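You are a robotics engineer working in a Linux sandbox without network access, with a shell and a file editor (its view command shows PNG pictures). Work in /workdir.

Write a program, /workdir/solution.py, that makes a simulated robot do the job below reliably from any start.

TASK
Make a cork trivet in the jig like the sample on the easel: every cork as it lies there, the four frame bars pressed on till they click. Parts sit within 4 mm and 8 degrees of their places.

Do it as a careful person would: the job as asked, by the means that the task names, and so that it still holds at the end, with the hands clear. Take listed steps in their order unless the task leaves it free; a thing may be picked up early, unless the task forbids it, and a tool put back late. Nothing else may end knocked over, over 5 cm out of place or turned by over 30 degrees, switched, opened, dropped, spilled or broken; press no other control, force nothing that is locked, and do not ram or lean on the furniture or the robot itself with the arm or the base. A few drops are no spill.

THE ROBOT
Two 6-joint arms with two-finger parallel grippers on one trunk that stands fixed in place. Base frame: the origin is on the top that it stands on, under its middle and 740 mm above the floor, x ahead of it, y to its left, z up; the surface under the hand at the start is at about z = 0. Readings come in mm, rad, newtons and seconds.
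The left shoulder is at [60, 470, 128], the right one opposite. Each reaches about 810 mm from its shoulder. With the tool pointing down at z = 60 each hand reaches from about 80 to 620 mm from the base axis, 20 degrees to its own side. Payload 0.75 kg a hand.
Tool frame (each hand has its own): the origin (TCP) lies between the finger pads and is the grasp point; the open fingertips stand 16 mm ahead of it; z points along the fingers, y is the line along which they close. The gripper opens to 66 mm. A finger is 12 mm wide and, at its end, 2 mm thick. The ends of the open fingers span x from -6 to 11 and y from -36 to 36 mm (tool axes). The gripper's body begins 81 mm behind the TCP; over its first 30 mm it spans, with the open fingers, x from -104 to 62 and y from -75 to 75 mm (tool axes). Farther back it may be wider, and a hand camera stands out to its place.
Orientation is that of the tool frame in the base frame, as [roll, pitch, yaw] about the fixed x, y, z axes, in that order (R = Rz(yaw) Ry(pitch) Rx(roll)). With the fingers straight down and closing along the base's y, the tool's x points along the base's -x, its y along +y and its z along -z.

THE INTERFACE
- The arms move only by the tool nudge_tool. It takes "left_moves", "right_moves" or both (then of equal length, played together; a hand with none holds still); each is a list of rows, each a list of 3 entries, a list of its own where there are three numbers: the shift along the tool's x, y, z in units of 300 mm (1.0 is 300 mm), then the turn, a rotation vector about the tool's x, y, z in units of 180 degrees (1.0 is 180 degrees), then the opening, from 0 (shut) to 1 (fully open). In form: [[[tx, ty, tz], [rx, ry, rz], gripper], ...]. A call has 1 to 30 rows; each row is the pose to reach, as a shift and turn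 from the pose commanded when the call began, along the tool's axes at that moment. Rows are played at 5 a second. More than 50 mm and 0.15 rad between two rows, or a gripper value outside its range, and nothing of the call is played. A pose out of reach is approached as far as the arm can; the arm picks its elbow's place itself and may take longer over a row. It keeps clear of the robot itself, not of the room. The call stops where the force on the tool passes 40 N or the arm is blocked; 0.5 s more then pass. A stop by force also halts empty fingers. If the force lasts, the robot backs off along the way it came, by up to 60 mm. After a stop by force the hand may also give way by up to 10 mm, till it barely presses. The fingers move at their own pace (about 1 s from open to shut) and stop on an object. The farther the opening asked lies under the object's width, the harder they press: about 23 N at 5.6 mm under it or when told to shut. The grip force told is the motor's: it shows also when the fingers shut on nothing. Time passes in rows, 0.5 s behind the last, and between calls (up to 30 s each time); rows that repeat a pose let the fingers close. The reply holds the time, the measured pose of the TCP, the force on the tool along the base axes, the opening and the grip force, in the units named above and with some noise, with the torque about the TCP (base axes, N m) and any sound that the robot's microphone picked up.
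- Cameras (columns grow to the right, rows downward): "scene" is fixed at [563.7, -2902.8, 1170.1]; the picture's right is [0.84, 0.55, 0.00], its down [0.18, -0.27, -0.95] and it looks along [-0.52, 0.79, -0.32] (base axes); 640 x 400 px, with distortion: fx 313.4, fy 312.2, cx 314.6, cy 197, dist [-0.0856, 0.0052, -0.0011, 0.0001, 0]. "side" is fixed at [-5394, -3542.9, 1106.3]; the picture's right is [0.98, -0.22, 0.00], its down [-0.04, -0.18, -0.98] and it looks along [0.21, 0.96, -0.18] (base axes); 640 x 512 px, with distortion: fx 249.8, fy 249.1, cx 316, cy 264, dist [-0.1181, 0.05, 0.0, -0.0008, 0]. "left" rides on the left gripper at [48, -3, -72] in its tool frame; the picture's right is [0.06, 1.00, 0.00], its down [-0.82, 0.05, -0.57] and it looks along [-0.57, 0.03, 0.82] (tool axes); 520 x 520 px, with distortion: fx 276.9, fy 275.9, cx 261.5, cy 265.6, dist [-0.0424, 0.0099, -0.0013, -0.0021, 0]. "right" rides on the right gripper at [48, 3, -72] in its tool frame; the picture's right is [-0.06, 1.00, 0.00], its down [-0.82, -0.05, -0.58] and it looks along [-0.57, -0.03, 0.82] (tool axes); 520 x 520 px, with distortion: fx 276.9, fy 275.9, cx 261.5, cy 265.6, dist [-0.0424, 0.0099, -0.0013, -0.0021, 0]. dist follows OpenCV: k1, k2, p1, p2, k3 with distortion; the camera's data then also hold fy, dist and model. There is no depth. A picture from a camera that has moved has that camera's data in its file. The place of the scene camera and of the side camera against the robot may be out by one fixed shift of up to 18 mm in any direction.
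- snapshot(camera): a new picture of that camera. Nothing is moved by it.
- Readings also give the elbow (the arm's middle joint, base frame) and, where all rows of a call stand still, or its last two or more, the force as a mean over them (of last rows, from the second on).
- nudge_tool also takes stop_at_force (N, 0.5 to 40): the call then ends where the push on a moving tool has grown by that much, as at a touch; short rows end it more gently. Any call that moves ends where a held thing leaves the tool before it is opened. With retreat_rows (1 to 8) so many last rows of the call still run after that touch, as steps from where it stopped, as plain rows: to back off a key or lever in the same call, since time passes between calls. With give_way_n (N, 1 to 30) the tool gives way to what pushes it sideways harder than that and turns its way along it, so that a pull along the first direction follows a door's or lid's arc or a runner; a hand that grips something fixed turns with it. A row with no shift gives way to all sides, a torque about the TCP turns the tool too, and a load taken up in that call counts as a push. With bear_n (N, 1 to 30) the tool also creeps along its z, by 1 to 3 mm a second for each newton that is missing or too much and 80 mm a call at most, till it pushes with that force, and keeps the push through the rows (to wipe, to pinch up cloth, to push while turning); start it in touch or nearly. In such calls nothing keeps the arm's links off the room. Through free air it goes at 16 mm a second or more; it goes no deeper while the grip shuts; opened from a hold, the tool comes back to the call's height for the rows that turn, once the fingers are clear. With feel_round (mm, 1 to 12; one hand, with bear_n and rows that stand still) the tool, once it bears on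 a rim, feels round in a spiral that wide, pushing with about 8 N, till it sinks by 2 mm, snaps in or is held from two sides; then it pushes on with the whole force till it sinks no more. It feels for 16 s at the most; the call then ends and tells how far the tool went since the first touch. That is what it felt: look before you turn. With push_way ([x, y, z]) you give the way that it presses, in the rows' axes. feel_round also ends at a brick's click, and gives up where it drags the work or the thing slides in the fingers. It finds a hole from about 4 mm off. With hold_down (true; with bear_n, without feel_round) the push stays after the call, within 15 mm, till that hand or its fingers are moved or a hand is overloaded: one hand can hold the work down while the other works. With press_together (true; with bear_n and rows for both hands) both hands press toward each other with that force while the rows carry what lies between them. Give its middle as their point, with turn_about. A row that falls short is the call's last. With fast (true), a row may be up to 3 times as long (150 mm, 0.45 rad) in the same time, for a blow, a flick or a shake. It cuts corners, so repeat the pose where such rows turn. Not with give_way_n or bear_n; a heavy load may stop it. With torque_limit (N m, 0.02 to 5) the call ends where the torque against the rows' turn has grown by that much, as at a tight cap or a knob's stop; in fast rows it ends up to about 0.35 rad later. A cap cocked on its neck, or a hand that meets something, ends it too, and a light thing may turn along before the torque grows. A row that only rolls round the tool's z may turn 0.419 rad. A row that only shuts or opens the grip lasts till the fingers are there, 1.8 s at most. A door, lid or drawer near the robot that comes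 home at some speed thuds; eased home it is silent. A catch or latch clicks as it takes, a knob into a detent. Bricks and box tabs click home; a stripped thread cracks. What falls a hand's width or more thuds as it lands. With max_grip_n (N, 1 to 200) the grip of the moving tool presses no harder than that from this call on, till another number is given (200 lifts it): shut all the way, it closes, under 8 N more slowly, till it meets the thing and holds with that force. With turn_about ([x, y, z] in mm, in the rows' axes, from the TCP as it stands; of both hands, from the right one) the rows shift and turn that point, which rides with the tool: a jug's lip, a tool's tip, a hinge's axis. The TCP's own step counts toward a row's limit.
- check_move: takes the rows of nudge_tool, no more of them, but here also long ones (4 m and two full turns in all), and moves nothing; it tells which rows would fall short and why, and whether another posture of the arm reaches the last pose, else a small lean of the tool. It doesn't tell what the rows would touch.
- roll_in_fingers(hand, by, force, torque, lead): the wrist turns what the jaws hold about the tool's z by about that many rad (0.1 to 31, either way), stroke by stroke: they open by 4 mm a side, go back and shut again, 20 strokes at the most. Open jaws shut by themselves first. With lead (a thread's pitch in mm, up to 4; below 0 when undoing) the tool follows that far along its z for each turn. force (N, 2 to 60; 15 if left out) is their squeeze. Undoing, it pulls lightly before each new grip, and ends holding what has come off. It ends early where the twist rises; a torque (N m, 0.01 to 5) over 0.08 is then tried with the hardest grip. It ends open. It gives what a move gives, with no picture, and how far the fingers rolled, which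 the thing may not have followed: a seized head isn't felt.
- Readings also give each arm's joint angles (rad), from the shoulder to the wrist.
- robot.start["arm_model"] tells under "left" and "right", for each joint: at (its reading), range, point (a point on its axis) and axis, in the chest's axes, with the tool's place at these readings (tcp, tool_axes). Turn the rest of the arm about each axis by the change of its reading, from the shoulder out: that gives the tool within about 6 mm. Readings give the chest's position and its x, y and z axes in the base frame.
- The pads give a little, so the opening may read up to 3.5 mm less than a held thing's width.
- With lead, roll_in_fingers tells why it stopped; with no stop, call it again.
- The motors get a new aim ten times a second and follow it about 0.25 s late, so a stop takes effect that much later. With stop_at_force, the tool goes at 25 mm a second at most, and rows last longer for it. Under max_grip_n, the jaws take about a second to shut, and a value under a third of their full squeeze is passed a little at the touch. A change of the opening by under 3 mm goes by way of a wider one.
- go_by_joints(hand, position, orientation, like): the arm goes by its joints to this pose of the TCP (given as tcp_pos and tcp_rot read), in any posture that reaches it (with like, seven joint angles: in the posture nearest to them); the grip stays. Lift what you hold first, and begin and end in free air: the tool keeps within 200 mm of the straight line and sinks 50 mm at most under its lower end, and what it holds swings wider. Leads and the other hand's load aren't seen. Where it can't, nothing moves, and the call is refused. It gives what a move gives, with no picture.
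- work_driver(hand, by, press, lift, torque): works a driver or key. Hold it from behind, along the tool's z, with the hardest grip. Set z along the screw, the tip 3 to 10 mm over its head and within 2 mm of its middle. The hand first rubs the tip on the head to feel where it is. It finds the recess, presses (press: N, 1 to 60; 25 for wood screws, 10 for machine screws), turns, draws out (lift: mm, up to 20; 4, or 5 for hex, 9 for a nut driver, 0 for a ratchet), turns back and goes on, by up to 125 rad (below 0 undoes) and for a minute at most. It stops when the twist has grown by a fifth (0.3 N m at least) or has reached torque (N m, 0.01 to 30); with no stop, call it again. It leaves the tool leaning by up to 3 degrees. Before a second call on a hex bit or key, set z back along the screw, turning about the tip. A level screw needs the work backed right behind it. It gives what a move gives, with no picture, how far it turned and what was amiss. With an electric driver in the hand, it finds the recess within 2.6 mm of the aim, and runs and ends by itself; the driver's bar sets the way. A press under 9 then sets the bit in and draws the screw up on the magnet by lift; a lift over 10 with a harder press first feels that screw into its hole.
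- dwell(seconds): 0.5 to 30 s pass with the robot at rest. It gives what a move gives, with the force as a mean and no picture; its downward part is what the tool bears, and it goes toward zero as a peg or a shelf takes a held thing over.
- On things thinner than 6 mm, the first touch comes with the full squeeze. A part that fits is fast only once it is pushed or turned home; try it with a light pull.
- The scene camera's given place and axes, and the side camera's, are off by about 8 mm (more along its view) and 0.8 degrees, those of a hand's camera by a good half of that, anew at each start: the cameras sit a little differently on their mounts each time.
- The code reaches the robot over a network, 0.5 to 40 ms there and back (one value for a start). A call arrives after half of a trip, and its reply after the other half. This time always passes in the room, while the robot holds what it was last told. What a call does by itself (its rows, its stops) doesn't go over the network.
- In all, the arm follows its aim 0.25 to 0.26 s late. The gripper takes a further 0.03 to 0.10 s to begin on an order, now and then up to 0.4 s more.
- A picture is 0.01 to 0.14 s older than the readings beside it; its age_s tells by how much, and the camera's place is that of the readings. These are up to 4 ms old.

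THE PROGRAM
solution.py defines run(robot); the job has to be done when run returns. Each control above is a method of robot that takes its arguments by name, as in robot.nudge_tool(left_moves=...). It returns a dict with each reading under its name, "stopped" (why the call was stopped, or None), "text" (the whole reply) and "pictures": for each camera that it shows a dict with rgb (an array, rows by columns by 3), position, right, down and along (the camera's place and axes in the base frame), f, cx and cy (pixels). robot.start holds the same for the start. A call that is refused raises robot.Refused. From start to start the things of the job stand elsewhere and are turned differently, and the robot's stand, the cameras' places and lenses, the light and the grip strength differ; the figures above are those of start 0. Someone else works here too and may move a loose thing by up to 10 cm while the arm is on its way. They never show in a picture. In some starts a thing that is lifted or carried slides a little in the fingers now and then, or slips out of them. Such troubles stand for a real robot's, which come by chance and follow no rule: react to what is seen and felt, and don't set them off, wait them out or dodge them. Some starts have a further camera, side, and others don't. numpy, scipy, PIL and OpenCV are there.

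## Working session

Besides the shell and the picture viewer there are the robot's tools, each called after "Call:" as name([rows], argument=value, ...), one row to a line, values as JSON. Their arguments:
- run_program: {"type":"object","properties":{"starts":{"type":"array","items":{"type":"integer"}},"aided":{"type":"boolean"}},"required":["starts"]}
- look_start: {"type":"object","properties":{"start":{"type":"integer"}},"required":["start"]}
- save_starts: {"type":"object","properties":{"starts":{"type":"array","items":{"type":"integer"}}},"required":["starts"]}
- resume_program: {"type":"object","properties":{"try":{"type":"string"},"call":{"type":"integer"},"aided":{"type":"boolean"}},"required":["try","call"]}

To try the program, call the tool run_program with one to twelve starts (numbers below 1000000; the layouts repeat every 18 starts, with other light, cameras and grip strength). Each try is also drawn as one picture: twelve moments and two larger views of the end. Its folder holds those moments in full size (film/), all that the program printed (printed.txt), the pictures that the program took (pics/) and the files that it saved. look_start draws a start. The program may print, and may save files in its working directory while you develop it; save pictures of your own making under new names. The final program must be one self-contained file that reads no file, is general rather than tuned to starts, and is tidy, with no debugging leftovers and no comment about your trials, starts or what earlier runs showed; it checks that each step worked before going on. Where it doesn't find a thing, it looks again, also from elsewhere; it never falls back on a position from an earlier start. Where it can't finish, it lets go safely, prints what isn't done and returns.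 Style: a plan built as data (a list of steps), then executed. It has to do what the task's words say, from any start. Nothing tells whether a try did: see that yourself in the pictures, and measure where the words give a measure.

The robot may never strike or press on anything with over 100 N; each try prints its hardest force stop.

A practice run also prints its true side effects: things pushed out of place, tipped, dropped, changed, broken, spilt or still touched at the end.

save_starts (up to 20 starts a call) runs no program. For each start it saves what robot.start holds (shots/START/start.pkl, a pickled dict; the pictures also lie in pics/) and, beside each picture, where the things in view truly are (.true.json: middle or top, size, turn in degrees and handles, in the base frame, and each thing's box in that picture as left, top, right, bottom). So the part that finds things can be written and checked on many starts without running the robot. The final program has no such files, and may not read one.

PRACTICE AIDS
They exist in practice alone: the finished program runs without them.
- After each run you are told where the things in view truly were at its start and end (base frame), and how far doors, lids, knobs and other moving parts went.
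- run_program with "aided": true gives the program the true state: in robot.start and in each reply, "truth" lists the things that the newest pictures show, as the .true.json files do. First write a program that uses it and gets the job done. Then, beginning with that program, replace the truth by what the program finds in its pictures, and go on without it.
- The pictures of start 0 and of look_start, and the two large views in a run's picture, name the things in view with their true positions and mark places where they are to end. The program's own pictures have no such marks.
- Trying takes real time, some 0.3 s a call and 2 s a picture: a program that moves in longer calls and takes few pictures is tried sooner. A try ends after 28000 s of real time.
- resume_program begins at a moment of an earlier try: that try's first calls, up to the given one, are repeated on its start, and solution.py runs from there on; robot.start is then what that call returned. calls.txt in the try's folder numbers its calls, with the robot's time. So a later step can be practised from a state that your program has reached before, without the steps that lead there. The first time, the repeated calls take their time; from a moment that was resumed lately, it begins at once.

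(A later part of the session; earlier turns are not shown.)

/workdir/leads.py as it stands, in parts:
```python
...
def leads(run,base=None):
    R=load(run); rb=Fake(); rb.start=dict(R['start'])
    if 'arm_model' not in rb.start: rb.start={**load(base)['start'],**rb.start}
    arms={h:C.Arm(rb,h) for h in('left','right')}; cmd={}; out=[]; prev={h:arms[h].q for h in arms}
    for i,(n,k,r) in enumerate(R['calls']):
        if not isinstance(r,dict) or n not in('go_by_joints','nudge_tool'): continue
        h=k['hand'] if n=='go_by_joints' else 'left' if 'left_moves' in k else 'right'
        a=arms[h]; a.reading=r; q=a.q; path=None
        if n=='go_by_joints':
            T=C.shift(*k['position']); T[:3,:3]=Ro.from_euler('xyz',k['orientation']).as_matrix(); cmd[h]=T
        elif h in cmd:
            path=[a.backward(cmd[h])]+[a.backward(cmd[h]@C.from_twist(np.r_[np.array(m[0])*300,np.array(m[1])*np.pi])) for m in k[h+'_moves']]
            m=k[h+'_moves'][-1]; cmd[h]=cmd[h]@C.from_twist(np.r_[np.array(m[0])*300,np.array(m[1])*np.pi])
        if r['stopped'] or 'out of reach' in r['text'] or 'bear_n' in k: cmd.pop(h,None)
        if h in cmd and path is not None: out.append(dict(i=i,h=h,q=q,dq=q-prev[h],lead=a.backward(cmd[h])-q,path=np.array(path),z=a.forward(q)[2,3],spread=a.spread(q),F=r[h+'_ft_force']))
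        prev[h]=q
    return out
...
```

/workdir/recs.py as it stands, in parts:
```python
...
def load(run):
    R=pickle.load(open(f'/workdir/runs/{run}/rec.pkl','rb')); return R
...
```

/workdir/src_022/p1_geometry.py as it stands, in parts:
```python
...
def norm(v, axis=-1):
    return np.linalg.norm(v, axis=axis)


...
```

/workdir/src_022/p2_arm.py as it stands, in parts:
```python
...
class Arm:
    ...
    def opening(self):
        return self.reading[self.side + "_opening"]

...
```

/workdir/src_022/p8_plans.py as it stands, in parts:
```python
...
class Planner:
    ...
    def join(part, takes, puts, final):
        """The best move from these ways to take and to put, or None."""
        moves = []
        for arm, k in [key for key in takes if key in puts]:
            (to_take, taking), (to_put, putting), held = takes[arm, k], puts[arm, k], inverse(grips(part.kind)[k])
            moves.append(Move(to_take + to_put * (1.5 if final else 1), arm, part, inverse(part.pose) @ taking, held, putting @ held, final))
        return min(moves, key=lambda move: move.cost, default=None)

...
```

```bash
cd /workdir && cat src/p6*.py src/p7*.py
```

```text
# ---------------------------------------------------------------------------- finding things

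CORKS, BARS = ("pale", "red"), ("long", "short")
CORK_RADIUS, CORK_HALF, CORK_RING = 12.0, 22.0, 16.8
CAP_RADIUS, HOLE_RADIUS = 12.2, 3.6
PEG_PLACE = {"long": 58.0, "short": 36.0}
HALF_SIZE = {"pale": (12, 22, 12), "red": (12, 22, 12), "gold": (13, 13, 13.5), "long": (78, 9, 8), "short": (59.5, 9, 8)}
REST_HEIGHT = {"pale": 18.0, "red": 18.0, "gold": 13.5, "long": 8.0, "short": 8.0}
LIKELY = 0.55                           # the score above which a part is believed
# The corks' places on the board, quarter by quarter from the outer to the inner groove.
# A cork's axis is the y of its frame, and here it points out to the frame bar; so does a bar's y.
GROOVES = [quarter @ shift(across, 37, 20) for quarter in QUARTERS for across in (47.6, 22.8, -1.9)]
BAR_PLACES = [quarter @ shift(69, 0, 16) @ turn(z=-np.pi / 2) for quarter in QUARTERS]
GOLD_PLACE = planar(0, 0, np.pi / 4, 21.5)


@dataclass(eq=False)
class Part:
    """A cork or a frame bar. The fingers close along the y of its frame."""
    kind: str
    pose: np.ndarray
    score: float = 1.0                  # how well the pictures bear it out
    astray: bool = False                # whether it has fallen on or against the board

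    @property
    def place(self):
        return self.pose[:3, 3]

    @property
    def width(self):
        return 2 * HALF_SIZE[self.kind][1]

    def corners(self, margin=0.0):
        return apply(self.pose, box_points(*[[-half - margin, half + margin] for half in HALF_SIZE[self.kind]]))

    def covers(self, points, margin):
        return np.all(np.abs(apply(inverse(self.pose), points)[..., :2]) < np.add(HALF_SIZE[self.kind][:2], margin), -1)

    def overlaps(self, other):
        return self.covers(other.place, 7) or other.covers(self.place, 7)


class TopView:
    """The colours that some pictures show on level planes over a part of the table."""

    def __init__(self, pictures, low, high, step, hidden=None):
        self.pictures, self.step = pictures, step
        self.places = grid(np.arange(low[0], high[0], step), np.arange(low[1], high[1], step), [0])[:, :, 0]
        self.maps, self.seen = {}, [picture.colours["seen"].copy() for picture in pictures]
        for picture, seen in zip(pictures, self.seen):
            if hidden is not None:
                cover(seen, picture, hidden)

    def map(self, colour, heights):
        """How surely each place has this colour at all of these heights. Near and steep views count most."""
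        if (colour, heights) not in self.maps:
            total, weights = 0, 1e-30
            for picture, seen in zip(self.pictures, self.seen):
                pixels, eye = [picture.project(self.places + [0, 0, z]) for z in heights], picture.pose[:3, 3]
                value, weight = (np.min([sample(mask, at) for at in pixels], axis=0) for mask in (picture.colours[colour], seen))
                weight = weight * eye[2] ** 2 / norm(self.places - eye) ** 4
                total, weights = total + value * weight, weights + weight
            self.maps[colour, heights] = (total / weights).astype(np.float32)
        return self.maps[colour, heights]

    def at(self, values, points):
        """A map's values at these points."""
        return sample(values, (points - self.places[0, 0])[..., 1::-1] / self.step)

    def score(self, pattern, yaw):
        """How well a pattern of (weight, colour, heights, points) fits at each place."""
        score = 0
        for weight, colour, heights, points in pattern:
            cells = np.round(apply(turn(z=yaw), points)[:, :2] / self.step).astype(int)
            half = np.abs(cells).max()
            kernel = np.zeros((2 * half + 1,) * 2, np.float32)
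            np.add.at(kernel, tuple((cells + half).T), weight / len(cells))
            score = score + cv2.filter2D(self.map(colour, heights), -1, kernel, borderType=cv2.BORDER_CONSTANT)
        return score

    def search(self, pattern, yaws, least):
        """The score and pose of each place where the pattern fits best locally, the best first."""
        best, best_yaw = np.full((2, *self.places.shape[:2]), -1, np.float32)
        for yaw in yaws:
            score = cv2.GaussianBlur(self.score(pattern, yaw), (0, 0), 0.8)
            best, best_yaw = np.maximum(best, score), np.where(score > best, yaw, best_yaw)
        peaks = np.argwhere((best > least) & (best >= cv2.dilate(best, np.ones((7, 7)))))
        found = [(best[i, j], planar(*self.places[i, j, :2], best_yaw[i, j])) for i, j in peaks]
        return sorted(found, key=lambda hit: -hit[0])


def cover(mask, picture, corners):
    """Blanks out what a convex thing with these corners hides in a picture."""
    pairs = np.array(list(itertools.combinations(corners, 2)))
    pixels = picture.project(pairs[:, :1] + np.linspace(0, 1, 12)[:, None] * (pairs[:, 1:] - pairs[:, :1]))
    pixels = pixels[pixels[..., 0] > -999]
    if len(pixels) > 2:
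        cv2.fillConvexPoly(mask, cv2.convexHull(pixels.astype(np.int32)), 0)


def strips(xs, ys):
    """Points filling a rectangle and its mirror images."""
    points = box_points(np.arange(xs[0], xs[1] + 0.1), np.arange(ys[0], ys[1] + 0.1), [0])
    return np.vstack([points * [sx, sy, 1] for sx in (-1, 1) for sy in (-1, 1)])


def ring(inner, outer):
    points = strips((0, outer), (0, outer))
    return points[(norm(points) >= inner) & (norm(points) <= outer)]


def cork_pattern(colour):
    return [(1, colour, (11, 21), strips((0, 9), (0, 19))),
            (-0.5, colour, (11, 21), strips((14, 20), (0, 19))), (-0.5, colour, (11, 21), strips((0, 9), (25, 31)))]


def bar_pattern(half):
    return [(0.3, "brown", (2, 14), strips((0, half - 4), (0, 6))), (0.1, "warm", (2, 14), strips((0, half - 16), (0, 6))),
            (0.3, "warm", (2, 14), strips((half - 16, half - 4), (0, 6))), (0.3, "table", (8,), strips((0, half), (15, 22))),
            (-0.9, "warm", (2, 14), strips((0, half), (13, 20))), (-0.5, "cork", (14,), strips((0, half - 4), (0, 6))),
            (-0.5, "warm", (2, 14), strips((half + 3, half + 15), (0, 6)))]


def sample_frame(easel):
    return easel @ shift(z=SAMPLE_HEIGHT) @ turn(y=-SAMPLE_LEAN)


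def easel_pattern():
    """Level strips of the label, the sample's frame bars and its corks."""
    pattern = []
    for weight, colour, up, out, across in [
            (0.15, "white", 95, 0, (0, 85)), (0.15, "white", 127, 0, (0, 85)), (0.1, "brown", 69, 24, (0, 75)),
            (0.1, "brown", -69, 24, (0, 75)), (0.1, "cork", 30, 30, (0, 55)), (0.1, "cork", -30, 30, (0, 55)),
            (0.15, "brown", 30, 24, (64, 74)), (0.15, "brown", -30, 24, (64, 74)),
            (-0.3, "white", 111, 0, (98, 115)), (-0.2, "white", 82, 0, (0, 85))]:
        x, _, z = apply(sample_frame(np.eye(4)), [up, 0, out])
        pattern.append((weight, colour, (round(z),), strips((0, 1), across) + [x, 0, 0]))
    return pattern


PATTERNS = {
    "pale": cork_pattern("pale"), "red": cork_pattern("red"),
    "long": bar_pattern(HALF_SIZE["long"][0]), "short": bar_pattern(HALF_SIZE["short"][0]),
    "gold": [(0.6, "warm", (4, 24), ring(0, 10)), (0.6, "gold", (25,), ring(0, 10)), (-0.9, "warm", (4, 24), ring(16, 24))]}
EASEL_CORNERS = np.vstack([box_points([-78, 102], [-100, 100], [0]), box_points([-78], [-100, 100], [45]),
                           box_points([10], [-100, 100], [180]), box_points([75, 102], [-100, 100], [202])])


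def find_easel(pictures):
    """The easel's pose, from a coarse search before the robot and then a fine one."""
    pose = planar(500, 0, 0)
    for reach, step, turns in (((350, 500), 6, range(-60, 61, 6)), (150, 2, range(-8, 9))):
        view = TopView(pictures, pose[:2, 3] - reach, pose[:2, 3] + reach, step)
        hits = view.search(easel_pattern(), yaw_of(pose) + np.radians(turns), 0.45)
        if not hits:
            raise Trouble("the sample is not to be seen")
        pose = hits[0][1]
    return pose


def read_sample(pictures, easel):
    """The colour of the cork in each groove of the sample, or None where that is not plain."""
    votes = np.zeros((len(GROOVES), 3))
    for picture in pictures:
        frame = sample_frame(easel)
        if unit(picture.pose[:3, 3] - frame[:3, 3]) @ frame[:3, 2] > 0.7:
            pixels = picture.project([apply(frame @ groove, box_points([-4, 0, 4], [-10, -5, 0, 5, 10], [10]))
                                      for groove in GROOVES])
            votes += np.transpose([sample(picture.colours[name], pixels).mean(1) for name in ("pale", "red", "seen")])
    return [None if max(pale, red) < max(0.5, 0.5 * seen) else "pale" if pale > red else "red" for pale, red, seen in votes]


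def read_pegs(pictures, board):
    """The kind of bar for each side of the board: the pegs of a long one stand farther apart."""
    choices, votes = [BARS * 2, BARS[::-1] * 2], np.zeros(2)
    for picture in pictures:
        blue = np.log(picture.rgb[..., 2] + 20)
        busy = norm(np.dstack(np.gradient(blue))) * picture.colours["seen"] * picture.colours["warm"]
        for k, kinds in enumerate(choices):
            pegs = [apply(board @ place @ shift(s * PEG_PLACE[kind]), box_points(*[range(-3, 4)] * 3))
                    for kind, place in zip(kinds, BAR_PLACES) for s in (-1, 1)]
            votes[k] += sample(busy, picture.project(pegs)).sum()
    LOG("pegs", votes)  # dev
    return choices[votes.argmax()]


def find_table(pictures, middle, hidden):
    """How far the table goes ahead and to each side, and which of these edges have a wall."""
    view = TopView(pictures, middle - [300, 850], middle + [650, 850], 6, hidden)
    edges, walls = [], []
    for way in np.array([(1, 0), (0, 1), (0, -1)]):
        out, along = view.places[..., :2] @ way, (view.places[..., :2] - middle) @ way[::-1]
        band, axis = np.abs(along) < (450 if way[0] else 220), int(way[0] != 0)
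        table, wall, seen = ((view.map(name, (0,)) * band).sum(axis) for name in ("table", "wall", "seen"))
        out = out.mean(axis)
        table_end = out[table > np.maximum(0.3 * seen, 8)].max()
        beyond = (out > table_end + 10) & (out < table_end + 80)
        edges.append((way, table_end))
        if wall[beyond].sum() >= 0.7 * seen[beyond].sum():
            walls.append(edges[-1])
    return edges, walls


def find_parts(view, kinds, least):
    """The parts of these kinds that score at least this much in a top view, the best first."""
    found, kept = [], []
    for kind in kinds:
        ends = box_points([-HALF_SIZE[kind][0] - 8, HALF_SIZE[kind][0] + 8], [0], [0])
        for score, pose in view.search(PATTERNS[kind], [0.0] if kind == "gold" else np.radians(np.arange(0, 180, 6)), least):
            if kind in BARS and view.at(view.map("seen", (8,)), apply(pose, ends)).min() < 0.5:
                score = min(score, LIKELY)      # its length is not certain
            found.append(Part(kind, raised(pose, REST_HEIGHT[kind]), score))
    for part in sorted(found, key=lambda part: -part.score):
        if not any(part.overlaps(other) for other in kept):
            kept.append(part)
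    return kept


# ---------------------------------------------------------------------------- measuring parts

def arc(centre, first, second, radius, span, outward, kind, count):
    """Edge rows along a circle's arc about its first axis; a number for outward means along the radius."""
    angles = np.linspace(-span, span, count)[:, None]
    radial = np.cos(angles) * first + np.sin(angles) * second
    tangent = np.cos(angles) * second - np.sin(angles) * first
    outward = outward * radial if np.isscalar(outward) else np.tile(outward, (count, 1))
    return np.c_[centre + radius * radial, tangent, outward, np.full(count, kind)]


def cork_outline(eye):
    """A lying cork's sides (kinds 0 and 1), the rims of its ends (2 and 3) and its two dark rings (4 and 5)."""
    flat = eye * [1, 0, 1]
    towards, cosine = unit(flat), min(CORK_RADIUS / norm(flat), 0.9)
    sideways = np.cross([0, 1, 0], towards)
    edges = []
    for k, s in enumerate((-1, 1)):
        normal, along = cosine * towards + s * np.sqrt(1 - cosine ** 2) * sideways, np.array([0, s, 0])
        edges += [edge(CORK_RADIUS * normal - 20 * along, CORK_RADIUS * normal + 20 * along, normal, k, 1.5),
                  arc(CORK_HALF * along, towards, sideways, CORK_RADIUS - 0.5, 1.0, along, 2 + k, 10),
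                  arc((CORK_RING - 1) * along, towards, sideways, CORK_RADIUS, 0.9, along, 4 + k, 12),
                  arc((CORK_RING + 1) * along, towards, sideways, CORK_RADIUS, 0.9, -along, 4 + k, 12)]
    return np.vstack(edges)


def gold_outline(eye):
    """The near (kind 0) and the far rim (1) of the gold cap."""
    towards = unit(eye * [1, 1, 0])
    sideways = np.cross([0, 0, 1], towards)
    return np.vstack([arc([0, 0, 11.5], s * towards, sideways, CAP_RADIUS, 1.45, 1, k, 24) for k, s in enumerate((1, -1))])


def holes(kind):
    """The middles of a bar's two holes, on its top."""
    return box_points([-PEG_PLACE[kind], PEG_PLACE[kind]], [0], [HALF_SIZE[kind][2]])


def bar_outline(kind, eye):
    """A bar's silhouette along its sides (kinds 0 and 1) and across its ends (2 and 3), and its holes (4 and 5).

    An end that faces the eye is left out, as its upper and lower edge are easily mixed up.
    """
    x, y, z = HALF_SIZE[kind]
    edges = []
    for k, s in enumerate((-1, 1)):
        side = -z if s * eye[1] > y else z
        edges += [edge((2 - x, s * y, side), (x - 2, s * y, side), (0, s, 0), k, 2.5),
                  arc(holes(kind)[k], np.eye(3)[0], np.eye(3)[1], HOLE_RADIUS, 3.0, -1, 4 + k, 24)]
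        if s * eye[0] < x:
            edges.append(edge((s * x, 1.5 - y, z), (s * x, y - 1.5, z), (s, 0, 0), 2 + k, 1.2))
    return np.vstack(edges)


def contrast(inside, outside, step):
    """The strength of a step: its change of hue, and a little of its change of brightness."""
    change = step / (inside + outside + 20)
    brightness = change.mean(-1)
    return norm(change - brightness[..., None]) + 0.3 * np.abs(brightness)


def judge_pale(inside, outside, step, kinds):
    red, green, blue = np.moveaxis(inside, -1, 0)
    strength = np.where(kinds < 4, contrast(inside, outside, step), -0.3 * step[..., 0] / (red + outside[..., 0]))
    return strength, (green > 0.6 * red) & (green < 1.12 * red) & (blue < 0.97 * green) & (strength > 0.012)


def judge_red(inside, outside, step, kinds):
    change = step / (inside + outside + 20)
    strength = change[..., 1] - (change[..., 0] + change[..., 2]) / 2
    return strength, (inside[..., 2] > 0.9 * inside[..., 1]) & (inside[..., 1] < 0.75 * inside[..., 0]) & (strength > 0.02)


def judge_gold(inside, outside, step, kinds):
    change = step / (inside + outside + 20)
    strength = change[..., 2] - change[..., :2].mean(-1)
    return strength, (inside[..., 2] < 0.55 * inside[..., 1]) & (strength > 0.02)


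def judge_bar(inside, outside, step, kinds):
    red, green, blue = np.moveaxis(inside, -1, 0)
    strength = contrast(inside, outside, step)
    return strength, (green > 0.42 * red) & (green < 0.85 * red) & (blue < 1.02 * green) & (strength > 0.03)


OUTLINES = dict(pale=cork_outline, red=cork_outline, gold=gold_outline,
                long=partial(bar_outline, "long"), short=partial(bar_outline, "short"))
JUDGES = dict(pale=judge_pale, red=judge_red, gold=judge_gold, long=judge_bar, short=judge_bar)


def sureness(kind, fit):
    """By how much the edges found exceed the least share that tells this kind of part."""
    if kind in BARS:
        return min(fit.share(0, 1) - 0.4, fit.share(4, 5) - 0.62)
    return min(fit.share(k) for k in ((4, 5) if kind in CORKS else (0, 1))) - 0.4


def measure(picture, kind, guesses, doubt, without=()):
    """A part's pose in the camera's frame, near one of the guessed ones; None if it is not there."""
    def outline(eye):
        edges = OUTLINES[kind](eye)
        return edges[~np.isin(edges[:, 9], without)]

    fits = []
    for guess in guesses:
        fits.append(fit_edges(picture, guess, outline, JUDGES[kind], doubt, (7, 4, 2)))
        if fits[-1].share(*range(6)) > 0.75 and sureness(kind, fits[-1]) > 0.2:
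            break
    best = max(fits, key=lambda fit: fit.matched.sum() * (1 + 9 * (sureness(kind, fit) > 0)))
    LOG("  measure", kind, len(fits), np.array([best.share(k) if k in best.kinds else np.nan for k in range(6)]), to_twist(inverse(guesses[0]) @ best.pose))  # dev
    return best.pose if sureness(kind, best) > 0 else None


def measure_lying(picture, part, ways=((0, 0), (4, 0), (-4, 0), (0, 4), (0, -4))):
    """The exact pose of a part that was seen lying about here, or None. A stray one may lie aslant."""
    slant = 0.1 if part.astray else 1e-3
    if part.kind in CORKS:
        doubt, ways = [3, 3, 3, slant, 1e-3, 0.1], ways + ((0, 0, -6),) * (not part.astray)
    else:
        doubt = [3, 3, 1.5] + ([slant / 3, slant, 0.1] if part.kind in BARS else [1e-3] * 3)
    guesses = [inverse(picture.pose) @ part.pose @ shift(*way) for way in ways]
    pose = measure(picture, part.kind, guesses, doubt)
    return None if pose is None else picture.pose @ pose


def measure_held(picture, load):
    """The pose of the held part in the fingertips' frame, or None if it is not seen there."""
    tips = inverse(picture.arm.mount()) @ TIPS
    slid = [shift(x, 0, z) @ load.pose for x, z in ((0, 0), (4, 0), (-4, 0), (0, 4), (9, 0), (-9, 0))]
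    if load.kind in BARS:
        slid += [turn(y=pitch) @ pose for pose in slid[:3] for pitch in (0.12, -0.12, 0.25, -0.25)]
    doubt = [3, 0.7, 2, 0.02, 0.08, 0.02] if load.kind in BARS else [3, 0.7, 1.5, 1e-3, 1e-3, 1e-3]
    pose = measure(picture, load.kind, [tips @ pose for pose in slid], doubt, (2, 3) * (load.kind in CORKS))
    if pose is not None and load.kind in BARS:      # if the holes show where they did, the bar has not slid
        before, now = (picture.pixels(apply(seen, holes(load.kind))) for seen in (tips @ load.pose, pose))
        if norm(now - before).max() < 1.0:
            return load.pose
    return None if pose is None else inverse(tips) @ pose


def measure_board(picture, guess, bars, doubt=1.0):
    """The pose of the board with these bars on it, as a close picture shows it: it has play in the jig."""
    clear, load = 1 - picture.fingers, picture.arm.load
    if load is not None:
        cover(clear, picture, apply(picture.arm.pose, load.corners(1.5)))
    fit = fit_edges(picture, inverse(picture.pose) @ guess, partial(board_outline, bars=bars, jig=False), judge_board,
                    doubt * np.array([2, 2, 1.2, 0.006, 0.006, 0.008]), (3 + 6 * doubt, 4, 2), clear)
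    LOG("  board", fit.count(0), fit.count(1), to_twist(inverse(guess) @ picture.pose @ fit.pose), np.diag(fit.information)[:2] ** 0.5)  # dev
    return picture.pose @ fit.pose if fit.matched.sum() >= 15 else guess


def measure_seated(picture, kind, place):
    """The pose of a cork that should be at this place on the board, or None if it is not about there."""
    if kind in CORKS:
        doubt, ways, without = [0.5, 3, 0.7, 1e-3, 1e-3, 0.03], [(0, y) for y in (0, 4, -4)], range(4)
    else:
        doubt, ways, without = [1.5, 1.5, 1.5, 1e-3, 1e-3, 1e-3], [(0, 0)], ()
    pose = measure(picture, kind, [inverse(picture.pose) @ place @ shift(*way) for way in ways], doubt, without)
    return None if pose is None else picture.pose @ pose


def pegs_showing(picture, kind, place):
    """For each hole of a bar at this place, whether the pale top of the peg shows in it."""
    showing = []
    for hole in holes(kind):
        peg, bar = (sample(picture.rgb[..., 1], picture.project(apply(place, points + hole)), np.nan)
                    for points in (ring(0, 3), ring(5, 7)))
        brown = sample(picture.colours["brown"], picture.project(apply(place, ring(5, 7) + hole))).mean()
        LOG("  peg", np.percentile(peg, 85) / np.percentile(bar, 70), brown)  # dev
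        showing.append(np.percentile(peg, 85) > 1.4 * np.percentile(bar, 70) and brown > 0.3)
    return np.array(showing)


def stray_pattern(kind, z):
    """How a part with its middle at this height looks from above, whatever lies round it."""
    if kind in CORKS:
        body, rings = strips((0, 7), (0, 13)), strips((0, 5), (CORK_RING - 0.5, CORK_RING + 0.5))
        return [(0.5, kind, (z + 11,), body), (0.7, "dark", (z + 11,), rings), (-0.7, "dark", (z + 11,), body)]
    if kind in BARS:
        body, dots = strips((0, HALF_SIZE[kind][0] - 3), (0, 6)), np.vstack([ring(0, 3) + hole for hole in holes(kind)])
        return [(0.6, "brown", (z + 8,), body), (0.4, "dark", (z + 8,), dots)]
    return [(1, "gold", (z + 11,), ring(0, 10))]


def find_strays(view, kind, known):
    """The parts of this kind in a view of the board, at any height, that are not among the known ones."""
    yaws = [0.0] if kind == "gold" else np.radians(np.arange(0, 180, 6))
    hits = [Part(kind, raised(pose, z), score, True) for z in range(int(HALF_SIZE[kind][2]), 46, 5)
            for score, pose in view.search(stray_pattern(kind, z), yaws, 0.55)]
    strays = []
    for hit in sorted(hits, key=lambda hit: -hit.score)[:40]:
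        if any(other.kind == kind and norm(other.place - hit.place) < 10 for other in known + strays):
            continue
        poses = [pose for picture in view.pictures if (pose := measure_lying(picture, hit, ((0, 0),))) is not None]
        for a, b in itertools.combinations(poses, 2):
            if norm((a - b)[:3, 3]) < 4 and all(norm(other.place - a[:3, 3]) > 10 for other in known + strays):
                strays.append(Part(kind, a, astray=True))
    return strays
```

```bash
cd /workdir && cat src/dev.py d5.py build.py off2.py sm.py u8.py u9.py ed.py
```

```text
# ---- development only
import pickle as _pickle, traceback as _tb, time as _time
class Recorder:
    def __init__(s,robot): s._r=robot; s.start=robot.start; s.Refused=robot.Refused; s.calls=[]; s.notes=[]; s.log=[]; s.truth=robot.start.get('truth'); s.clock=0
    def __getattr__(s,name):
        def call(**kw):
            try: r=getattr(s._r,name)(**kw)
            except s.Refused as e: s.calls.append((name,kw,('refused',str(e)))); LOG('REFUSED',name,str(e)[:200]); raise
            keep={k:v for k,v in r.items() if k!='pictures'}
            keep['pictures']={c:{a:(b if a!='rgb' else cv2.imencode('.png',b)[1]) for a,b in p.items()} for c,p in r.get('pictures',{}).items()}
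            s.calls.append((name,kw,keep)); s.truth=r.get('truth',s.truth); s.clock=r.get('clock',s.clock)
            if r.get('stopped'): LOG('STOPPED',r['stopped'][:200])
            for l in (r.get('text') or '').splitlines():
                if any(w in l for w in ('sound','heard','leant','click','thud')): LOG('TEXT',l[:200])
            return r
        return call
    def save(s):
        _pickle.dump(dict(start={k:v for k,v in s.start.items() if k!='pictures'},calls=s.calls,notes=s.notes),open('rec.pkl','wb'))
        open('log.txt','w').write('\n'.join(s.log)+'\n')
def LOG(*a):
    REC.log.append(f'[{len(REC.calls)-1} {REC.clock:.0f}s] '+' '.join(f'{x:.2f}' if isinstance(x,(float,np.floating)) else str(x) for x in a))
def NOTE(tag,**k): REC.notes.append(dict(call=len(REC.calls)-1,tag=tag,**k))
def run(robot):
    global REC
    REC=Recorder(robot); np.set_printoptions(precision=2,suppress=True,linewidth=200); t=_time.time()
    try: dev_main(REC)
    except Exception: print(_tb.format_exc()[-1200:])
    finally: LOG('real',_time.time()-t,'cpu',_time.process_time()); REC.save()
# dev: opens the fingers now and then during a carry, to practise the recovery
def dev_main(robot):
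    rng=np.random.default_rng(int(abs(robot.start['left_tcp_pos'][0]*1000+robot.start['right_tcp_pos'][1]*10)))
    job=Job(robot); plain=Arm.send; drops={}
    def send(arm,commands):
        if arm.load is not None and arm.grip==0:
            step=next(s for s in job.plan if s.due)
            for k,c in enumerate(commands):
                over=np.abs(apply(inverse(job.board),c[:3,3])[:2]).max()<110
                hazard=0.004*{'gold':5,'long':1.2,'short':1.2}.get(arm.load.kind,1)*(2 if over else 1)*(c[2,3]>62)*1.5
                if drops.get(step.name,0)<2 and rng.random()<hazard:
                    drops[step.name]=drops.get(step.name,0)+1
                    arm.grip=0; 
                    if k: plain(arm,commands[:k])
                    arm.grip=(arm.load.width+6)/66; plain(arm,[commands[k]]*4); arm.grip=0; plain(arm,[commands[k]]*5)
                    LOG('DROPPED',arm.load.kind,apply(inverse(job.board),arm.pose[:3,3]))
                    raise Trouble('dropped')
        plain(arm,commands)
    Arm.send=send
    job.execute(); job.finish()
import sys,glob
parts=sorted(glob.glob('/workdir/src/p*.py'))
txt=''.join(open(p).read() for p in parts)
if len(sys.argv)>1 and sys.argv[1]=='final':
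    txt=''.join(l for l in txt.splitlines(True) if not l.rstrip().endswith('# dev'))
else:
    open('/workdir/core.py','w').write(txt+'\ndef LOG(*a,**k): pass\ndef NOTE(*a,**k): pass\n')
    txt+='\nmain_run=globals().get("run")\n'+open('/workdir/src/dev.py').read()
    txt+='\n'+(open(sys.argv[1]).read() if len(sys.argv)>1 else 'def dev_main(robot): main_run(robot)\n')
open('/workdir/solution.py','w').write(txt.rstrip()+'\n')
# dev: rebuild Picture objects (dict notes); each picture gets the errors noted at or after it
import core as C, numpy as np, pickle, cv2, copy
from recs import *
np.set_printoptions(precision=2,suppress=True,linewidth=200)
class Fake:
    Refused=Exception
    def snapshot(s,camera): return {'pictures':{camera:s.pic}}
def pictures(run,only=None,base=None):
    R=load(run); rb=Fake(); rb.start=dict(R['start'])
    if 'arm_model' not in rb.start: rb.start={**load(base)['start'],**rb.start}
    arms={h:C.Arm(rb,h) for h in ('left','right')}; P={}; last=rb.start
    side={i:list(c[2]['pictures'])[0] for i,c in enumerate(R['calls']) if c[0]=='snapshot'}
    notes=[n for n in R['notes'] if isinstance(n,dict) and n['call'] in side and 'errors' in n and np.ndim(n['errors'])==1]
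    for i,(n,k,r) in enumerate(R['calls']):
        if n=='snapshot':
            c,p=img(R,i); rb.pic=p; arms[c].reading=last; pic=C.Picture(arms[c])
            if only is None or i in only:
                pic.arm=copy.copy(arms[c]); mine=[m for m in notes if side[m['call']]==c]
                m=[m for m in mine if m['call']>=i] or mine[-1:]
                if m: pic.arm.errors=m[0]['errors']
                pic.truth=r.get('truth'); pic.notes={m['tag']:m for m in R['notes'] if isinstance(m,dict) and m['call']==i}; P[i]=pic
        elif isinstance(r,dict) and 'left_tcp_pos' in r: last=r
    return R,arms,P
def draw(pic,pose,edges,im=None,col=(0,255,0),scale=1):
    im=cv2.resize(np.clip(pic.rgb,0,255).astype(np.uint8)[...,::-1].copy(),None,fx=scale,fy=scale,interpolation=cv2.INTER_CUBIC) if im is None else im
    for u in pic.pixels(C.apply(pose,edges[:,:3])): cv2.circle(im,tuple(((u+.5)*scale).astype(int).tolist()),1,col,-1)
    return im
# dev: short summary of runs
import sys,glob,re
for d in sorted(glob.glob(f'/workdir/runs/{sys.argv[1]}*'),key=lambda d:(d.split('_')[0],int(d.split('start')[1]))):
    try: L=open(d+'/log.txt').read().splitlines()
    except Exception: print(d,'no log'); continue
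    print('==',d.split('/')[-1],L[-1])
    step=''
    for l in L:
        if 'STEP' in l: step=l.split('STEP')[1].strip()
        if re.search('TROUBLE|REFUSED|STOPPED|pop|thud|replan|plan ',l): print('  ',l[:170],'|',step[:45])
    dn=[l for l in L if '  down' in l and '] [' in l.split('down')[1]]
    print('   bar downs',' '.join(l.split('down ')[1].split('] [')[0]+']' for l in dn))
    print('   press',' '.join(l.split('press ')[1].split()[0]+':'+l.split()[-1] for l in L if '  press' in l))
# dev: drop events with landing places
import sys,glob,re,numpy as np,pickle
from recs import *
NAME=dict(pale='pale cork',red='red cork',gold='gold capped cork',long='long frame bar',short='short frame bar')
for d in sorted(glob.glob(f'runs/{sys.argv[1]}*')):
    try: R=load(d[5:])
    except Exception: continue
    L=open(d+'/log.txt').read().splitlines(); print('==',d)
    B=[n for n in R['notes'] if n['tag']=='state'][1]['board']; kind=None
    for j,l in enumerate(L):
        if 'STEP' in l: kind=l.split()[-1]
        if 'DROPPED' in l or 'TROUBLE' in l and ('left the tool' in l or 'slipped' in l):
            i=int(l[1:].split()[0])
            before=[t['centre'] for c in R['calls'][:i] if c[0]=='snapshot' for t in c[2]['truth'] if t['name']==NAME[kind]]
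            new=[]
            for c in [c for c in R['calls'][i:i+22] if c[0]=='snapshot'][:5]:
                for t in c[2]['truth']:
                    if t['name']==NAME[kind] and t['centre'][2]<50 and all(np.linalg.norm(np.subtract(t['centre'],b))>3 for b in before):
                        new.append(t); before.append(t['centre'])
            print(i,l.split('] ',1)[1][:48].replace('DROPPED ',''),'->',[((np.linalg.inv(B)@np.r_[t['centre'],1])[:3].round().astype(int).tolist(),t['tilt']) for t in new[:2]],end=' ')
            for m in L[j+1:]:
                if 'STEP' in m: break
                if 'audit' in m: print('|',m.split('] ',1)[1].replace('array','').strip()[:95],end='')
                if 'noted' in m: print('|',' '.join(w for w in m.split()[3:] if w[0]==kind[0])[:30],end='')
            print()
# dev: montage of the n-th snapshot after given calls
import sys
from recs import *
from montage import montage
ims=[];lab=[]
for run,call,ks in eval(sys.argv[1]):
    R=load(run); S=[i for i in snaps(R) if i>call]
    for k in ks: ims.append(img(R,S[k])[1]['rgb'][...,::-1].copy()); lab.append(f'{run[9:]} {S[k]}')
montage(ims,'v/a.png',cols=int(sys.argv[2]),size=int(sys.argv[3]),labels=lab)
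def sub(f,a,b):
    import glob
    f,=glob.glob(f'/workdir/src/{f}*.py')
    t=open(f).read(); assert t.count(a)==1,(f,a,t.count(a)); open(f,'w').write(t.replace(a,b))
```

```bash
cd /workdir && for s in 6 7; do echo == $s; grep -nE "STEP|TROUBLE|DROPPED|audit" runs/022_start$s/log.txt | cut -d: -f2- | cut -c1-150 | sed 's/array//g' | head -75; done
```

```text
== 6
[-1 0s] STEP finding the jig, the sample and the parts None
[43 74s] STEP laying the middle cork of the far left quarter red
[55 105s] DROPPED red [-142.1   -51.33   55.43]
[55 105s] TROUBLE dropped
[67 132s]   audit 0 []
[67 132s] STEP laying the middle cork of the far left quarter red
[89 164s] STEP laying the middle cork of the near left quarter red
[116 198s] STEP laying the middle cork of the near right quarter red
[127 216s] DROPPED red [-22.75 -36.28  66.27]
[127 216s] TROUBLE dropped
[139 239s]   audit 3 []
[139 239s] STEP laying the middle cork of the far right quarter red
[156 262s] DROPPED red [ 40.23 -23.52  42.46]
[156 262s] TROUBLE dropped
[168 287s]   audit 4 []
[168 287s] STEP laying the outer cork of the far left quarter pale
[187 313s] STEP laying the outer cork of the near left quarter pale
[212 341s] STEP laying the outer cork of the near right quarter pale
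[222 356s] DROPPED pale [  5.73 143.44  60.91]
[222 356s] TROUBLE dropped
[234 378s]   audit 6 []
[234 378s] STEP laying the outer cork of the near right quarter pale
[254 404s] STEP laying the outer cork of the far right quarter pale
[277 432s] STEP laying the inner cork of the far left quarter pale
[287 448s] DROPPED pale [-1.12 35.87 65.01]
[287 448s] TROUBLE dropped
[299 470s]   audit 8 [('pale', ([364.8 ,  57.1 ,  14.93,  -0.04,  -0.  ,   0.02]))]
[299 470s] STEP laying the inner cork of the far left quarter pale
[305 483s] TROUBLE the fingers do not get down to the part
[313 496s]   audit 8 []
[313 496s] STEP laying the inner cork of the far left quarter pale
[329 522s] TROUBLE the cork does not go down into its place
[333 532s] DROPPED pale [14.97 80.17 60.51]
[345 554s]   audit 8 []
[345 554s] STEP laying the inner cork of the far left quarter pale
[358 577s] TROUBLE the cork does not go down into its place
[378 616s]   audit 8 []
[378 616s] STEP laying the inner cork of the far left quarter pale
[396 644s] TROUBLE the cork does not go down into its place
[399 649s] DROPPED pale [ 2.61 35.06 68.59]
[413 680s]   audit 8 [('pale', ([315.14,  83.01,  40.81,  -0.  ,  -0.02,   3.11]))]
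[413 680s] STEP laying the inner cork of the near left quarter pale
[435 715s] STEP laying the inner cork of the near right quarter pale
[455 741s] STEP laying the inner cork of the far right quarter pale
[473 766s] STEP standing the gold-capped cork gold
[486 787s] DROPPED gold [-1.73 -2.08 60.26]
[486 787s] TROUBLE dropped
[505 824s]   audit 10 [('gold', ([317.74,  40.18,  12.92,  -0.  ,  -0.  ,   0.  ])), ('gold', ([485.75, 135.79,  13.62,   0.  ,  -0.  ,  -0.
[505 824s] STEP laying the inner cork of the near right quarter pale
[534 886s]   audit 10 [('gold', ([317.23,  39.42,  17.4 ,  -0.  ,  -0.  ,   0.  ])), ('gold', ([470.43,  95.9 ,  22.6 ,  -0.  ,   0.  ,   0.
[559 945s] TROUBLE no such part could be got at
[560 947s] STEP laying the inner cork of the near right quarter pale
[580 991s] TROUBLE no such part could be got at
[581 993s] STEP laying the inner cork of the near right quarter pale
[602 1050s] TROUBLE no such part could be got at
[603 1052s] STEP laying the inner cork of the near right quarter pale
[622 1100s] TROUBLE no such part could be got at
[623 1103s] STEP standing the gold-capped cork gold
[657 1177s]   audit 10 [('gold', ([317.15,  40.13,  13.  ,  -0.  ,  -0.  ,   0.  ])), ('gold', ([315.74,  35.72,  32.22,  -0.  ,  -0.  ,   0
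[690 1248s]   audit 10 [('gold', ([317.26,  39.83,  12.95,  -0.  ,  -0.  ,   0.  ])), ('gold', ([470.55,  88.95,  22.46,   0.  ,   0.  ,   0
[721 1319s]   audit 10 [('gold', ([317.61,  40.15,  12.96,  -0.  ,  -0.  ,   0.  ])), ('gold', ([485.94, 135.87,  13.75,   0.  ,  -0.  ,  -0
[724 1330s] TROUBLE no such part could be got at
[732 1343s]   audit 10 []
[732 1343s] STEP standing the gold-capped cork gold
[760 1399s]   audit 10 [('gold', ([317.52,  39.91,  12.99,  -0.  ,  -0.  ,   0.  ])), ('gold', ([472.06,  39.24,  22.38,   0.  ,   0.  ,   0
[794 1477s]   audit 10 [('gold', ([486.62, 136.49,  12.94,  -0.  ,   0.  ,   0.  ]))]
[823 1540s]   audit 10 [('gold', ([317.77,  40.5 ,  13.15,  -0.  ,  -0.  ,   0.  ]))]
[854 1608s]   audit 10 [('gold', ([317.29,  39.16,  17.51,  -0.  ,  -0.  ,   0.  ])), ('gold', ([486.23, 135.91,  13.64,  -0.  ,   0.  ,   0
[858 1621s] TROUBLE no such part could be got at
[867 1642s]   audit 10 [('gold', ([468.06, -19.77,  38.06,   0.  ,   0.  ,   0.  ]))]
[867 1642s] STEP standing the gold-capped cork gold
[901 1717s]   audit 10 [('gold', ([317.73,  40.14,  13.  ,  -0.  ,  -0.  ,   0.  ])), ('gold', ([315.57,  36.36,  32.4 ,  -0.  ,   0.  ,   0
[911 1742s] TROUBLE the part is not where it was
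[920 1760s]   audit 10 [('gold', ([471.48, -22.32,  33.53,  -0.  ,  -0.  ,  -0.  ]))]
[920 1760s] STEP standing the gold-capped cork gold
== 7
[-1 0s] STEP finding the jig, the sample and the parts None
[43 69s] STEP laying the middle cork of the far left quarter red
[63 106s] STEP laying the middle cork of the near left quarter red
[85 138s] STEP laying the middle cork of the near right quarter red
[104 167s] STEP laying the middle cork of the far right quarter red
[126 198s] STEP laying the outer cork of the far left quarter pale
[146 226s] STEP laying the outer cork of the near left quarter pale
[157 245s] DROPPED pale [-45.14 128.7   61.42]
[157 245s] TROUBLE dropped
[169 267s]   audit 5 []
[169 267s] STEP laying the outer cork of the near left quarter pale
[189 299s] STEP laying the outer cork of the near right quarter pale
[208 323s] STEP laying the outer cork of the far right quarter pale
[226 346s] STEP laying the inner cork of the far left quarter pale
[246 372s] STEP laying the inner cork of the near left quarter pale
[265 396s] STEP laying the inner cork of the near right quarter pale
[285 422s] STEP laying the inner cork of the far right quarter pale
[303 448s] STEP standing the gold-capped cork gold
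[315 471s] DROPPED gold [ 0.07 -1.75 96.44]
[315 471s] TROUBLE dropped
[329 503s]   audit 12 []
[329 503s] STEP standing the gold-capped cork gold
[358 560s]   audit 12 [('gold', ([484.19,  19.11,  13.46,   0.  ,   0.  ,   0.  ]))]
[387 617s]   audit 12 []
[430 712s]   audit 12 []
[492 884s] TROUBLE no such part is to be found
[505 916s]   audit 12 []
[505 916s] STEP standing the gold-capped cork gold
[536 985s]   audit 12 []
[580 1088s]   audit 12 []
[642 1259s] TROUBLE no such part is to be found
[655 1294s]   audit 12 []
[655 1294s] STEP standing the gold-capped cork gold
[686 1363s]   audit 12 []
[730 1465s]   audit 12 []
[792 1644s] TROUBLE no such part is to be found
[805 1678s]   audit 12 []
[805 1678s] STEP standing the gold-capped cork gold
[836 1746s]   audit 12 []
[898 1921s] TROUBLE no such part is to be found
[911 1954s]   audit 12 []
[911 1954s] STEP checking the corks None
[918 1970s]   audit 12 []
[918 1970s] STEP setting the left bar on its pegs short
[948 2018s] DROPPED short [-110.03  -30.14   57.81]
[948 2018s] TROUBLE dropped
[960 2043s]   audit 12 []
[960 2043s] STEP setting the left bar on its pegs short
[975 2068s] DROPPED short [-31.98  59.78  59.26]
[975 2068s] TROUBLE dropped
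[1015 2144s]   audit 9 []
[1015 2144s] STEP laying the middle cork of the far left quarter red
[1051 2218s]   audit 8 [('short', ([318.47, 147.93,  38.29,   0.03,  -0.01,  -0.01]))]
[1113 2408s] TROUBLE no such part is to be found
[1126 2441s]   audit 8 [('short', ([318.46, 147.87,  37.93,   0.03,  -0.01,  -0.01]))]
[1126 2441s] STEP laying the middle cork of the far left quarter red
[1157 2519s]   audit 8 [('short', ([318.43, 147.95,  38.2 ,   0.02,  -0.01,  -0.01]))]
[1219 2702s] TROUBLE no such part is to be found
[1232 2737s]   audit 8 [('short', ([318.51, 147.94,  38.05,   0.02,  -0.01,  -0.01]))]
[1232 2737s] STEP laying the middle cork of the far left quarter red
[1263 2810s]   audit 9 []
[1325 2985s] TROUBLE no such part is to be found
[1338 3020s]   audit 9 [('gold', ([479.02,  21.8 ,  18.4 ,   0.  ,   0.  ,   0.  ]))]
[1338 3020s] STEP laying the middle cork of the far left quarter red
[1369 3089s]   audit 9 []
[1431 3263s] TROUBLE no such part is to be found
[1444 3297s]   audit 9 [('gold', ([483.45,  19.7 ,  13.52,  -0.  ,   0.  ,   0.  ]))]
[1444 3297s] STEP laying the outer cork of the far left quarter pale
[1444 3297s] TROUBLE the left arm finds no free way
[1452 3318s]   audit 9 []
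[1452 3318s] STEP laying the outer cork of the far left quarter pale
[1452 3318s] TROUBLE the left arm finds no free way
[1460 3337s]   audit 9 []
[1460 3337s] STEP laying the outer cork of the far left quarter pale
[1460 3337s] TROUBLE the left arm finds no free way
```

```bash
cd /workdir && grep -lE "left the tool|slipped" runs/*/log.txt; for f in $(grep -lE "left the tool|slipped" runs/*/log.txt); do echo == $f; grep -B6 -E "TROUBLE.*(left the tool|slipped)" $f | cut -c1-170 | grep -vE "measure|settle|STOPPED"; done; cat recs.py
```

```text
runs/020_start1/log.txt
runs/022_start0/log.txt
runs/022_start5/log.txt
== runs/020_start1/log.txt
[468 611s]   gripped 16.90 [1.34 1.99 0.82]
--
[483 638s]   gripped 17.00 [ 0.28 -0.59 -1.75]
== runs/022_start0/log.txt
[415 627s]   move right 0.11 True [ 372. -208.    8.] 1.00
[421 635s]   gripped 17.00 [ 0.07 -0.29 -0.52]
[423 636s] TROUBLE the part has slipped out of the fingers
--
[443 675s]   gripped 17.00 [-0.79 -0.29 -1.57]
== runs/022_start5/log.txt
[388 590s]   gripped 16.80 [ 0.1  -0.14 -1.5 ]
# dev: load a recorded run
import pickle,cv2,numpy as np,glob
def load(run):
    R=pickle.load(open(f'/workdir/runs/{run}/rec.pkl','rb')); return R
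def img(R,i):
    r=R['calls'][i][2]; (c,p),=r['pictures'].items(); p=dict(p); p['rgb']=cv2.imdecode(p['rgb'],1); return c,p
def snaps(R): return [i for i,c in enumerate(R['calls']) if c[0]=='snapshot']
def show(run,out='v/a.png',idx=None,cols=5,size=330):
    from montage import montage
    R=load(run); S=snaps(R) if idx is None else idx
    montage([img(R,i)[1]['rgb'][...,::-1].copy() for i in S],out,cols=cols,size=size,labels=[f'{i} {img(R,i)[0]}' for i in S])
if __name__=='__main__':
    import sys
    a=sys.argv
    show(a[1],idx=eval(a[2]) if len(a)>2 and a[2]!='-' else None,cols=int(a[3]) if len(a)>3 else 5,size=int(a[4]) if len(a)>4 else 330)
```

```bash
cd /workdir && cat > w1.py <<'E'
# dev: natural slips
from recs import *
import re
np.set_printoptions(precision=1,suppress=True,linewidth=200)
for run in ('020_start1','022_start0','022_start5'):
    R=load(run); L=open(f'runs/{run}/log.txt').read().splitlines()
    for l in L:
        if 'TROUBLE' in l and ('left the tool' in l or 'slipped' in l):
            i=int(l[1:].split()[0]); print('==',run,l[:140])
            for j in range(i-4,i+2):
                n,k,r=R['calls'][j]
                if isinstance(r,dict):
                    h='left' if ('left_moves' in k or k.get('camera')=='left' or k.get('hand')=='left') else 'right'
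                    print('  ',j,n,len(k.get(h+'_moves',[])),r.get('clock'),r.get(h+'_tcp_pos'),r.get(h+'_opening'),r.get('heard'))
            b=[t for c in R['calls'][:i-1] if c[0]=='snapshot' for t in c[2]['truth'] if 'bar' in t['name']]
            seen=[]
            for c in [c for c in R['calls'][i-1:i+14] if c[0]=='snapshot'][:3]:
                print('     ',[(t['name'][:5],t['centre'],t['yaw'],t['tilt']) for t in c[2]['truth'] if 'bar' in t['name'] and all(np.linalg.norm(np.subtract(t['centre'],x['centre']))>3 for x in b[:-4])])
E
python w1.py
```

```text
== 020_start1 [471 617s] TROUBLE the left arm fell short: stopped in row 18 (left hand): the held thing left the tool; the commanded pose is now the measu
   467 nudge_tool 2 609.3 [29.7, 240.7, 27.9] 29.1 None
   468 nudge_tool 4 611.1 [30.8, 241.6, 27.7] 16.9 None
   469 nudge_tool 5 612.6 [29.8, 239.6, 75.6] 16.9 None
   470 snapshot 0 None None None None
   471 nudge_tool 26 616.7 [122.3, 121.0, 76.2] 0.0 None
   472 nudge_tool 2 617.6 [122.4, 118.6, 95.0] 0.0 None
      [('long ', [38.0, 217.0, 56.0], -70.0, 1)]
      [('long ', [103.0, 158.0, 8.0], 14.0, 0)]
      [('long ', [103.0, 158.0, 8.0], 14.0, 0)]
== 020_start1 [486 644s] TROUBLE the left arm fell short: stopped in row 18 (left hand): the held thing left the tool; the commanded pose is now the measu
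   482 nudge_tool 6 636.4 [129.9, 160.5, 25.4] 29.2 None
   483 nudge_tool 4 637.9 [130.1, 160.8, 25.0] 17.0 None
   484 nudge_tool 5 639.5 [131.0, 161.4, 74.5] 17.0 None
   485 snapshot 0 None None None None
   486 nudge_tool 22 643.6 [154.2, 127.3, 77.9] 0.0 None
   487 nudge_tool 1 644.3 [154.9, 125.5, 92.7] 0.0 None
      [('long ', [103.0, 158.0, 58.0], 14.0, 0)]
      [('long ', [92.0, 120.0, 8.0], 97.0, 0)]
      [('long ', [92.0, 120.0, 8.0], 97.0, 0)]
== 022_start0 [423 636s] TROUBLE the part has slipped out of the fingers
   419 snapshot 0 None None None None
   420 nudge_tool 7 633.0 [349.4, -221.4, 27.6] 28.4 None
   421 nudge_tool 4 634.6 [349.7, -221.2, 27.4] 17.0 None
   422 nudge_tool 5 636.1 [349.6, -220.3, 76.6] 0.0 None
   423 snapshot 0 None None None None
   424 nudge_tool 2 636.9 [349.3, -219.9, 77.3] 0.0 None
      []
      []
      []
== 022_start0 [446 680s] TROUBLE the right arm fell short: stopped in row 8 (right hand): the held thing left the tool; the commanded pose is now the meas
   442 nudge_tool 6 673.7 [392.6, -201.2, 26.8] 28.9 None
   443 nudge_tool 4 675.2 [392.5, -201.7, 25.8] 17.0 None
   444 nudge_tool 5 677.0 [390.8, -200.6, 74.9] 17.0 None
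   445 snapshot 0 None None None None
   446 nudge_tool 8 679.6 [340.7, -123.3, 82.8] 0.1 None
   447 nudge_tool 1 680.5 [341.9, -122.2, 93.6] 0.1 None
      [('short', [373.0, -209.0, 57.0], -60.0, 0)]
      [('short', [378.0, -201.0, 8.0], 112.0, 180)]
      [('short', [378.0, -201.0, 8.0], 112.0, 180)]
== 022_start5 [392 596s] TROUBLE the left arm fell short: stopped in row 3 (left hand): the held thing left the tool; the commanded pose is now the measur
   388 nudge_tool 4 590.3 [178.4, 35.4, 27.2] 16.8 None
   389 nudge_tool 5 591.9 [178.3, 35.7, 76.9] 16.8 None
   390 snapshot 0 None None None None
   391 nudge_tool 14 595.2 [294.4, 122.4, 86.7] 0.7 None
   392 nudge_tool 3 596.2 [293.5, 119.7, 82.7] 0.2 None
   393 nudge_tool 1 597.1 [294.0, 119.7, 102.2] 0.2 None
      [('short', [312.0, 162.0, 8.0], 94.0, 180)]
      [('short', [312.0, 162.0, 8.0], 94.0, 180)]
      [('short', [312.0, 162.0, 8.0], 94.0, 180)]
```

```bash
cd /workdir && cat > w2.py <<'E'
# dev: slides in the fingers
from recs import *
import re,glob
np.set_printoptions(precision=1,suppress=True,linewidth=200)
for d in sorted(glob.glob('runs/019*')+glob.glob('runs/02[012]*')):
    try: R=load(d[5:]); L=open(d+'/log.txt').read().splitlines()
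    except Exception: continue
    held={n['call'] for n in R['notes'] if n['tag']=='held'}; out=[]; n=0; done=set()
    for l in L:
        i=int(l[1:].split()[0]) if l[0]=='[' else -9
        if i in held and '  measure' in l and i not in done:
            done.add(i); n+=1
            v=np.array(l.rsplit('[',1)[1].strip(']').split(),float); k=l.split('measure')[1].split()[0]
            if np.linalg.norm(v[[0,2]])>2.8 or abs(v[4])>0.05: out.append(f'{i}{k[0]}({v[0]:.1f},{v[2]:.1f},{v[4]:.2f})')
    print(d[5:],n,' '.join(out)); del R
E
python w2.py
```

```text
019_start8 48 55r(2.9,-0.3,0.00)
020_start0 43 194p(1.5,-2.5,0.00) 253p(0.2,-2.8,0.00) 510l(5.2,-0.8,0.02) 536l(-5.4,0.7,-0.02)
020_start1 50 151p(-0.9,-2.9,0.00) 305p(2.1,-2.0,0.00) 352s(-0.7,-2.4,0.07) 371s(-2.9,-2.4,0.09) 444l(-3.2,-0.8,0.05)
020_start10 45 73r(2.8,2.2,-0.00) 341s(-2.8,1.6,0.00) 362s(2.9,-0.2,0.01) 366s(-3.0,0.8,-0.02) 395l(5.5,-0.9,0.02) 398l(-5.7,0.8,-0.02)
020_start12 47 442l(0.1,2.8,-0.08) 445l(0.2,2.6,-0.08)
020_start4 47 
020_start9 47 414s(-2.5,1.5,-0.00)
021_start11 45 329g(0.8,3.0,-0.00) 410l(5.0,0.6,0.01) 424l(-5.5,0.4,0.01)
021_start14 47 104r(-3.0,-0.2,0.00) 460l(-3.0,-0.2,-0.02) 468l(2.9,-0.5,0.01)
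021_start3 42 53r(-0.5,3.0,0.00) 227p(0.2,-3.2,0.00)
022_start0 41 
022_start13 40 212p(-1.6,3.7,0.00)
022_start2 41 
022_start5 46 231p(1.2,-2.7,0.00) 291p(0.1,-4.3,0.00) 373s(0.3,-3.6,0.03) 438s(1.3,3.5,-0.01) 456s(0.1,4.2,-0.11)
022_start6 51 1054l(-0.5,-2.4,0.07) 1097l(0.1,9.7,-0.16) 1100l(-1.1,-7.7,0.10)
022_start7 67 52r(3.8,1.5,-0.00) 1601s(0.1,2.7,-0.08) 1610s(0.2,2.3,-0.06) 1620s(0.1,2.5,-0.06) 1629s(-0.1,3.0,-0.07) 1639s(0.3,2.3,-0.07)
```

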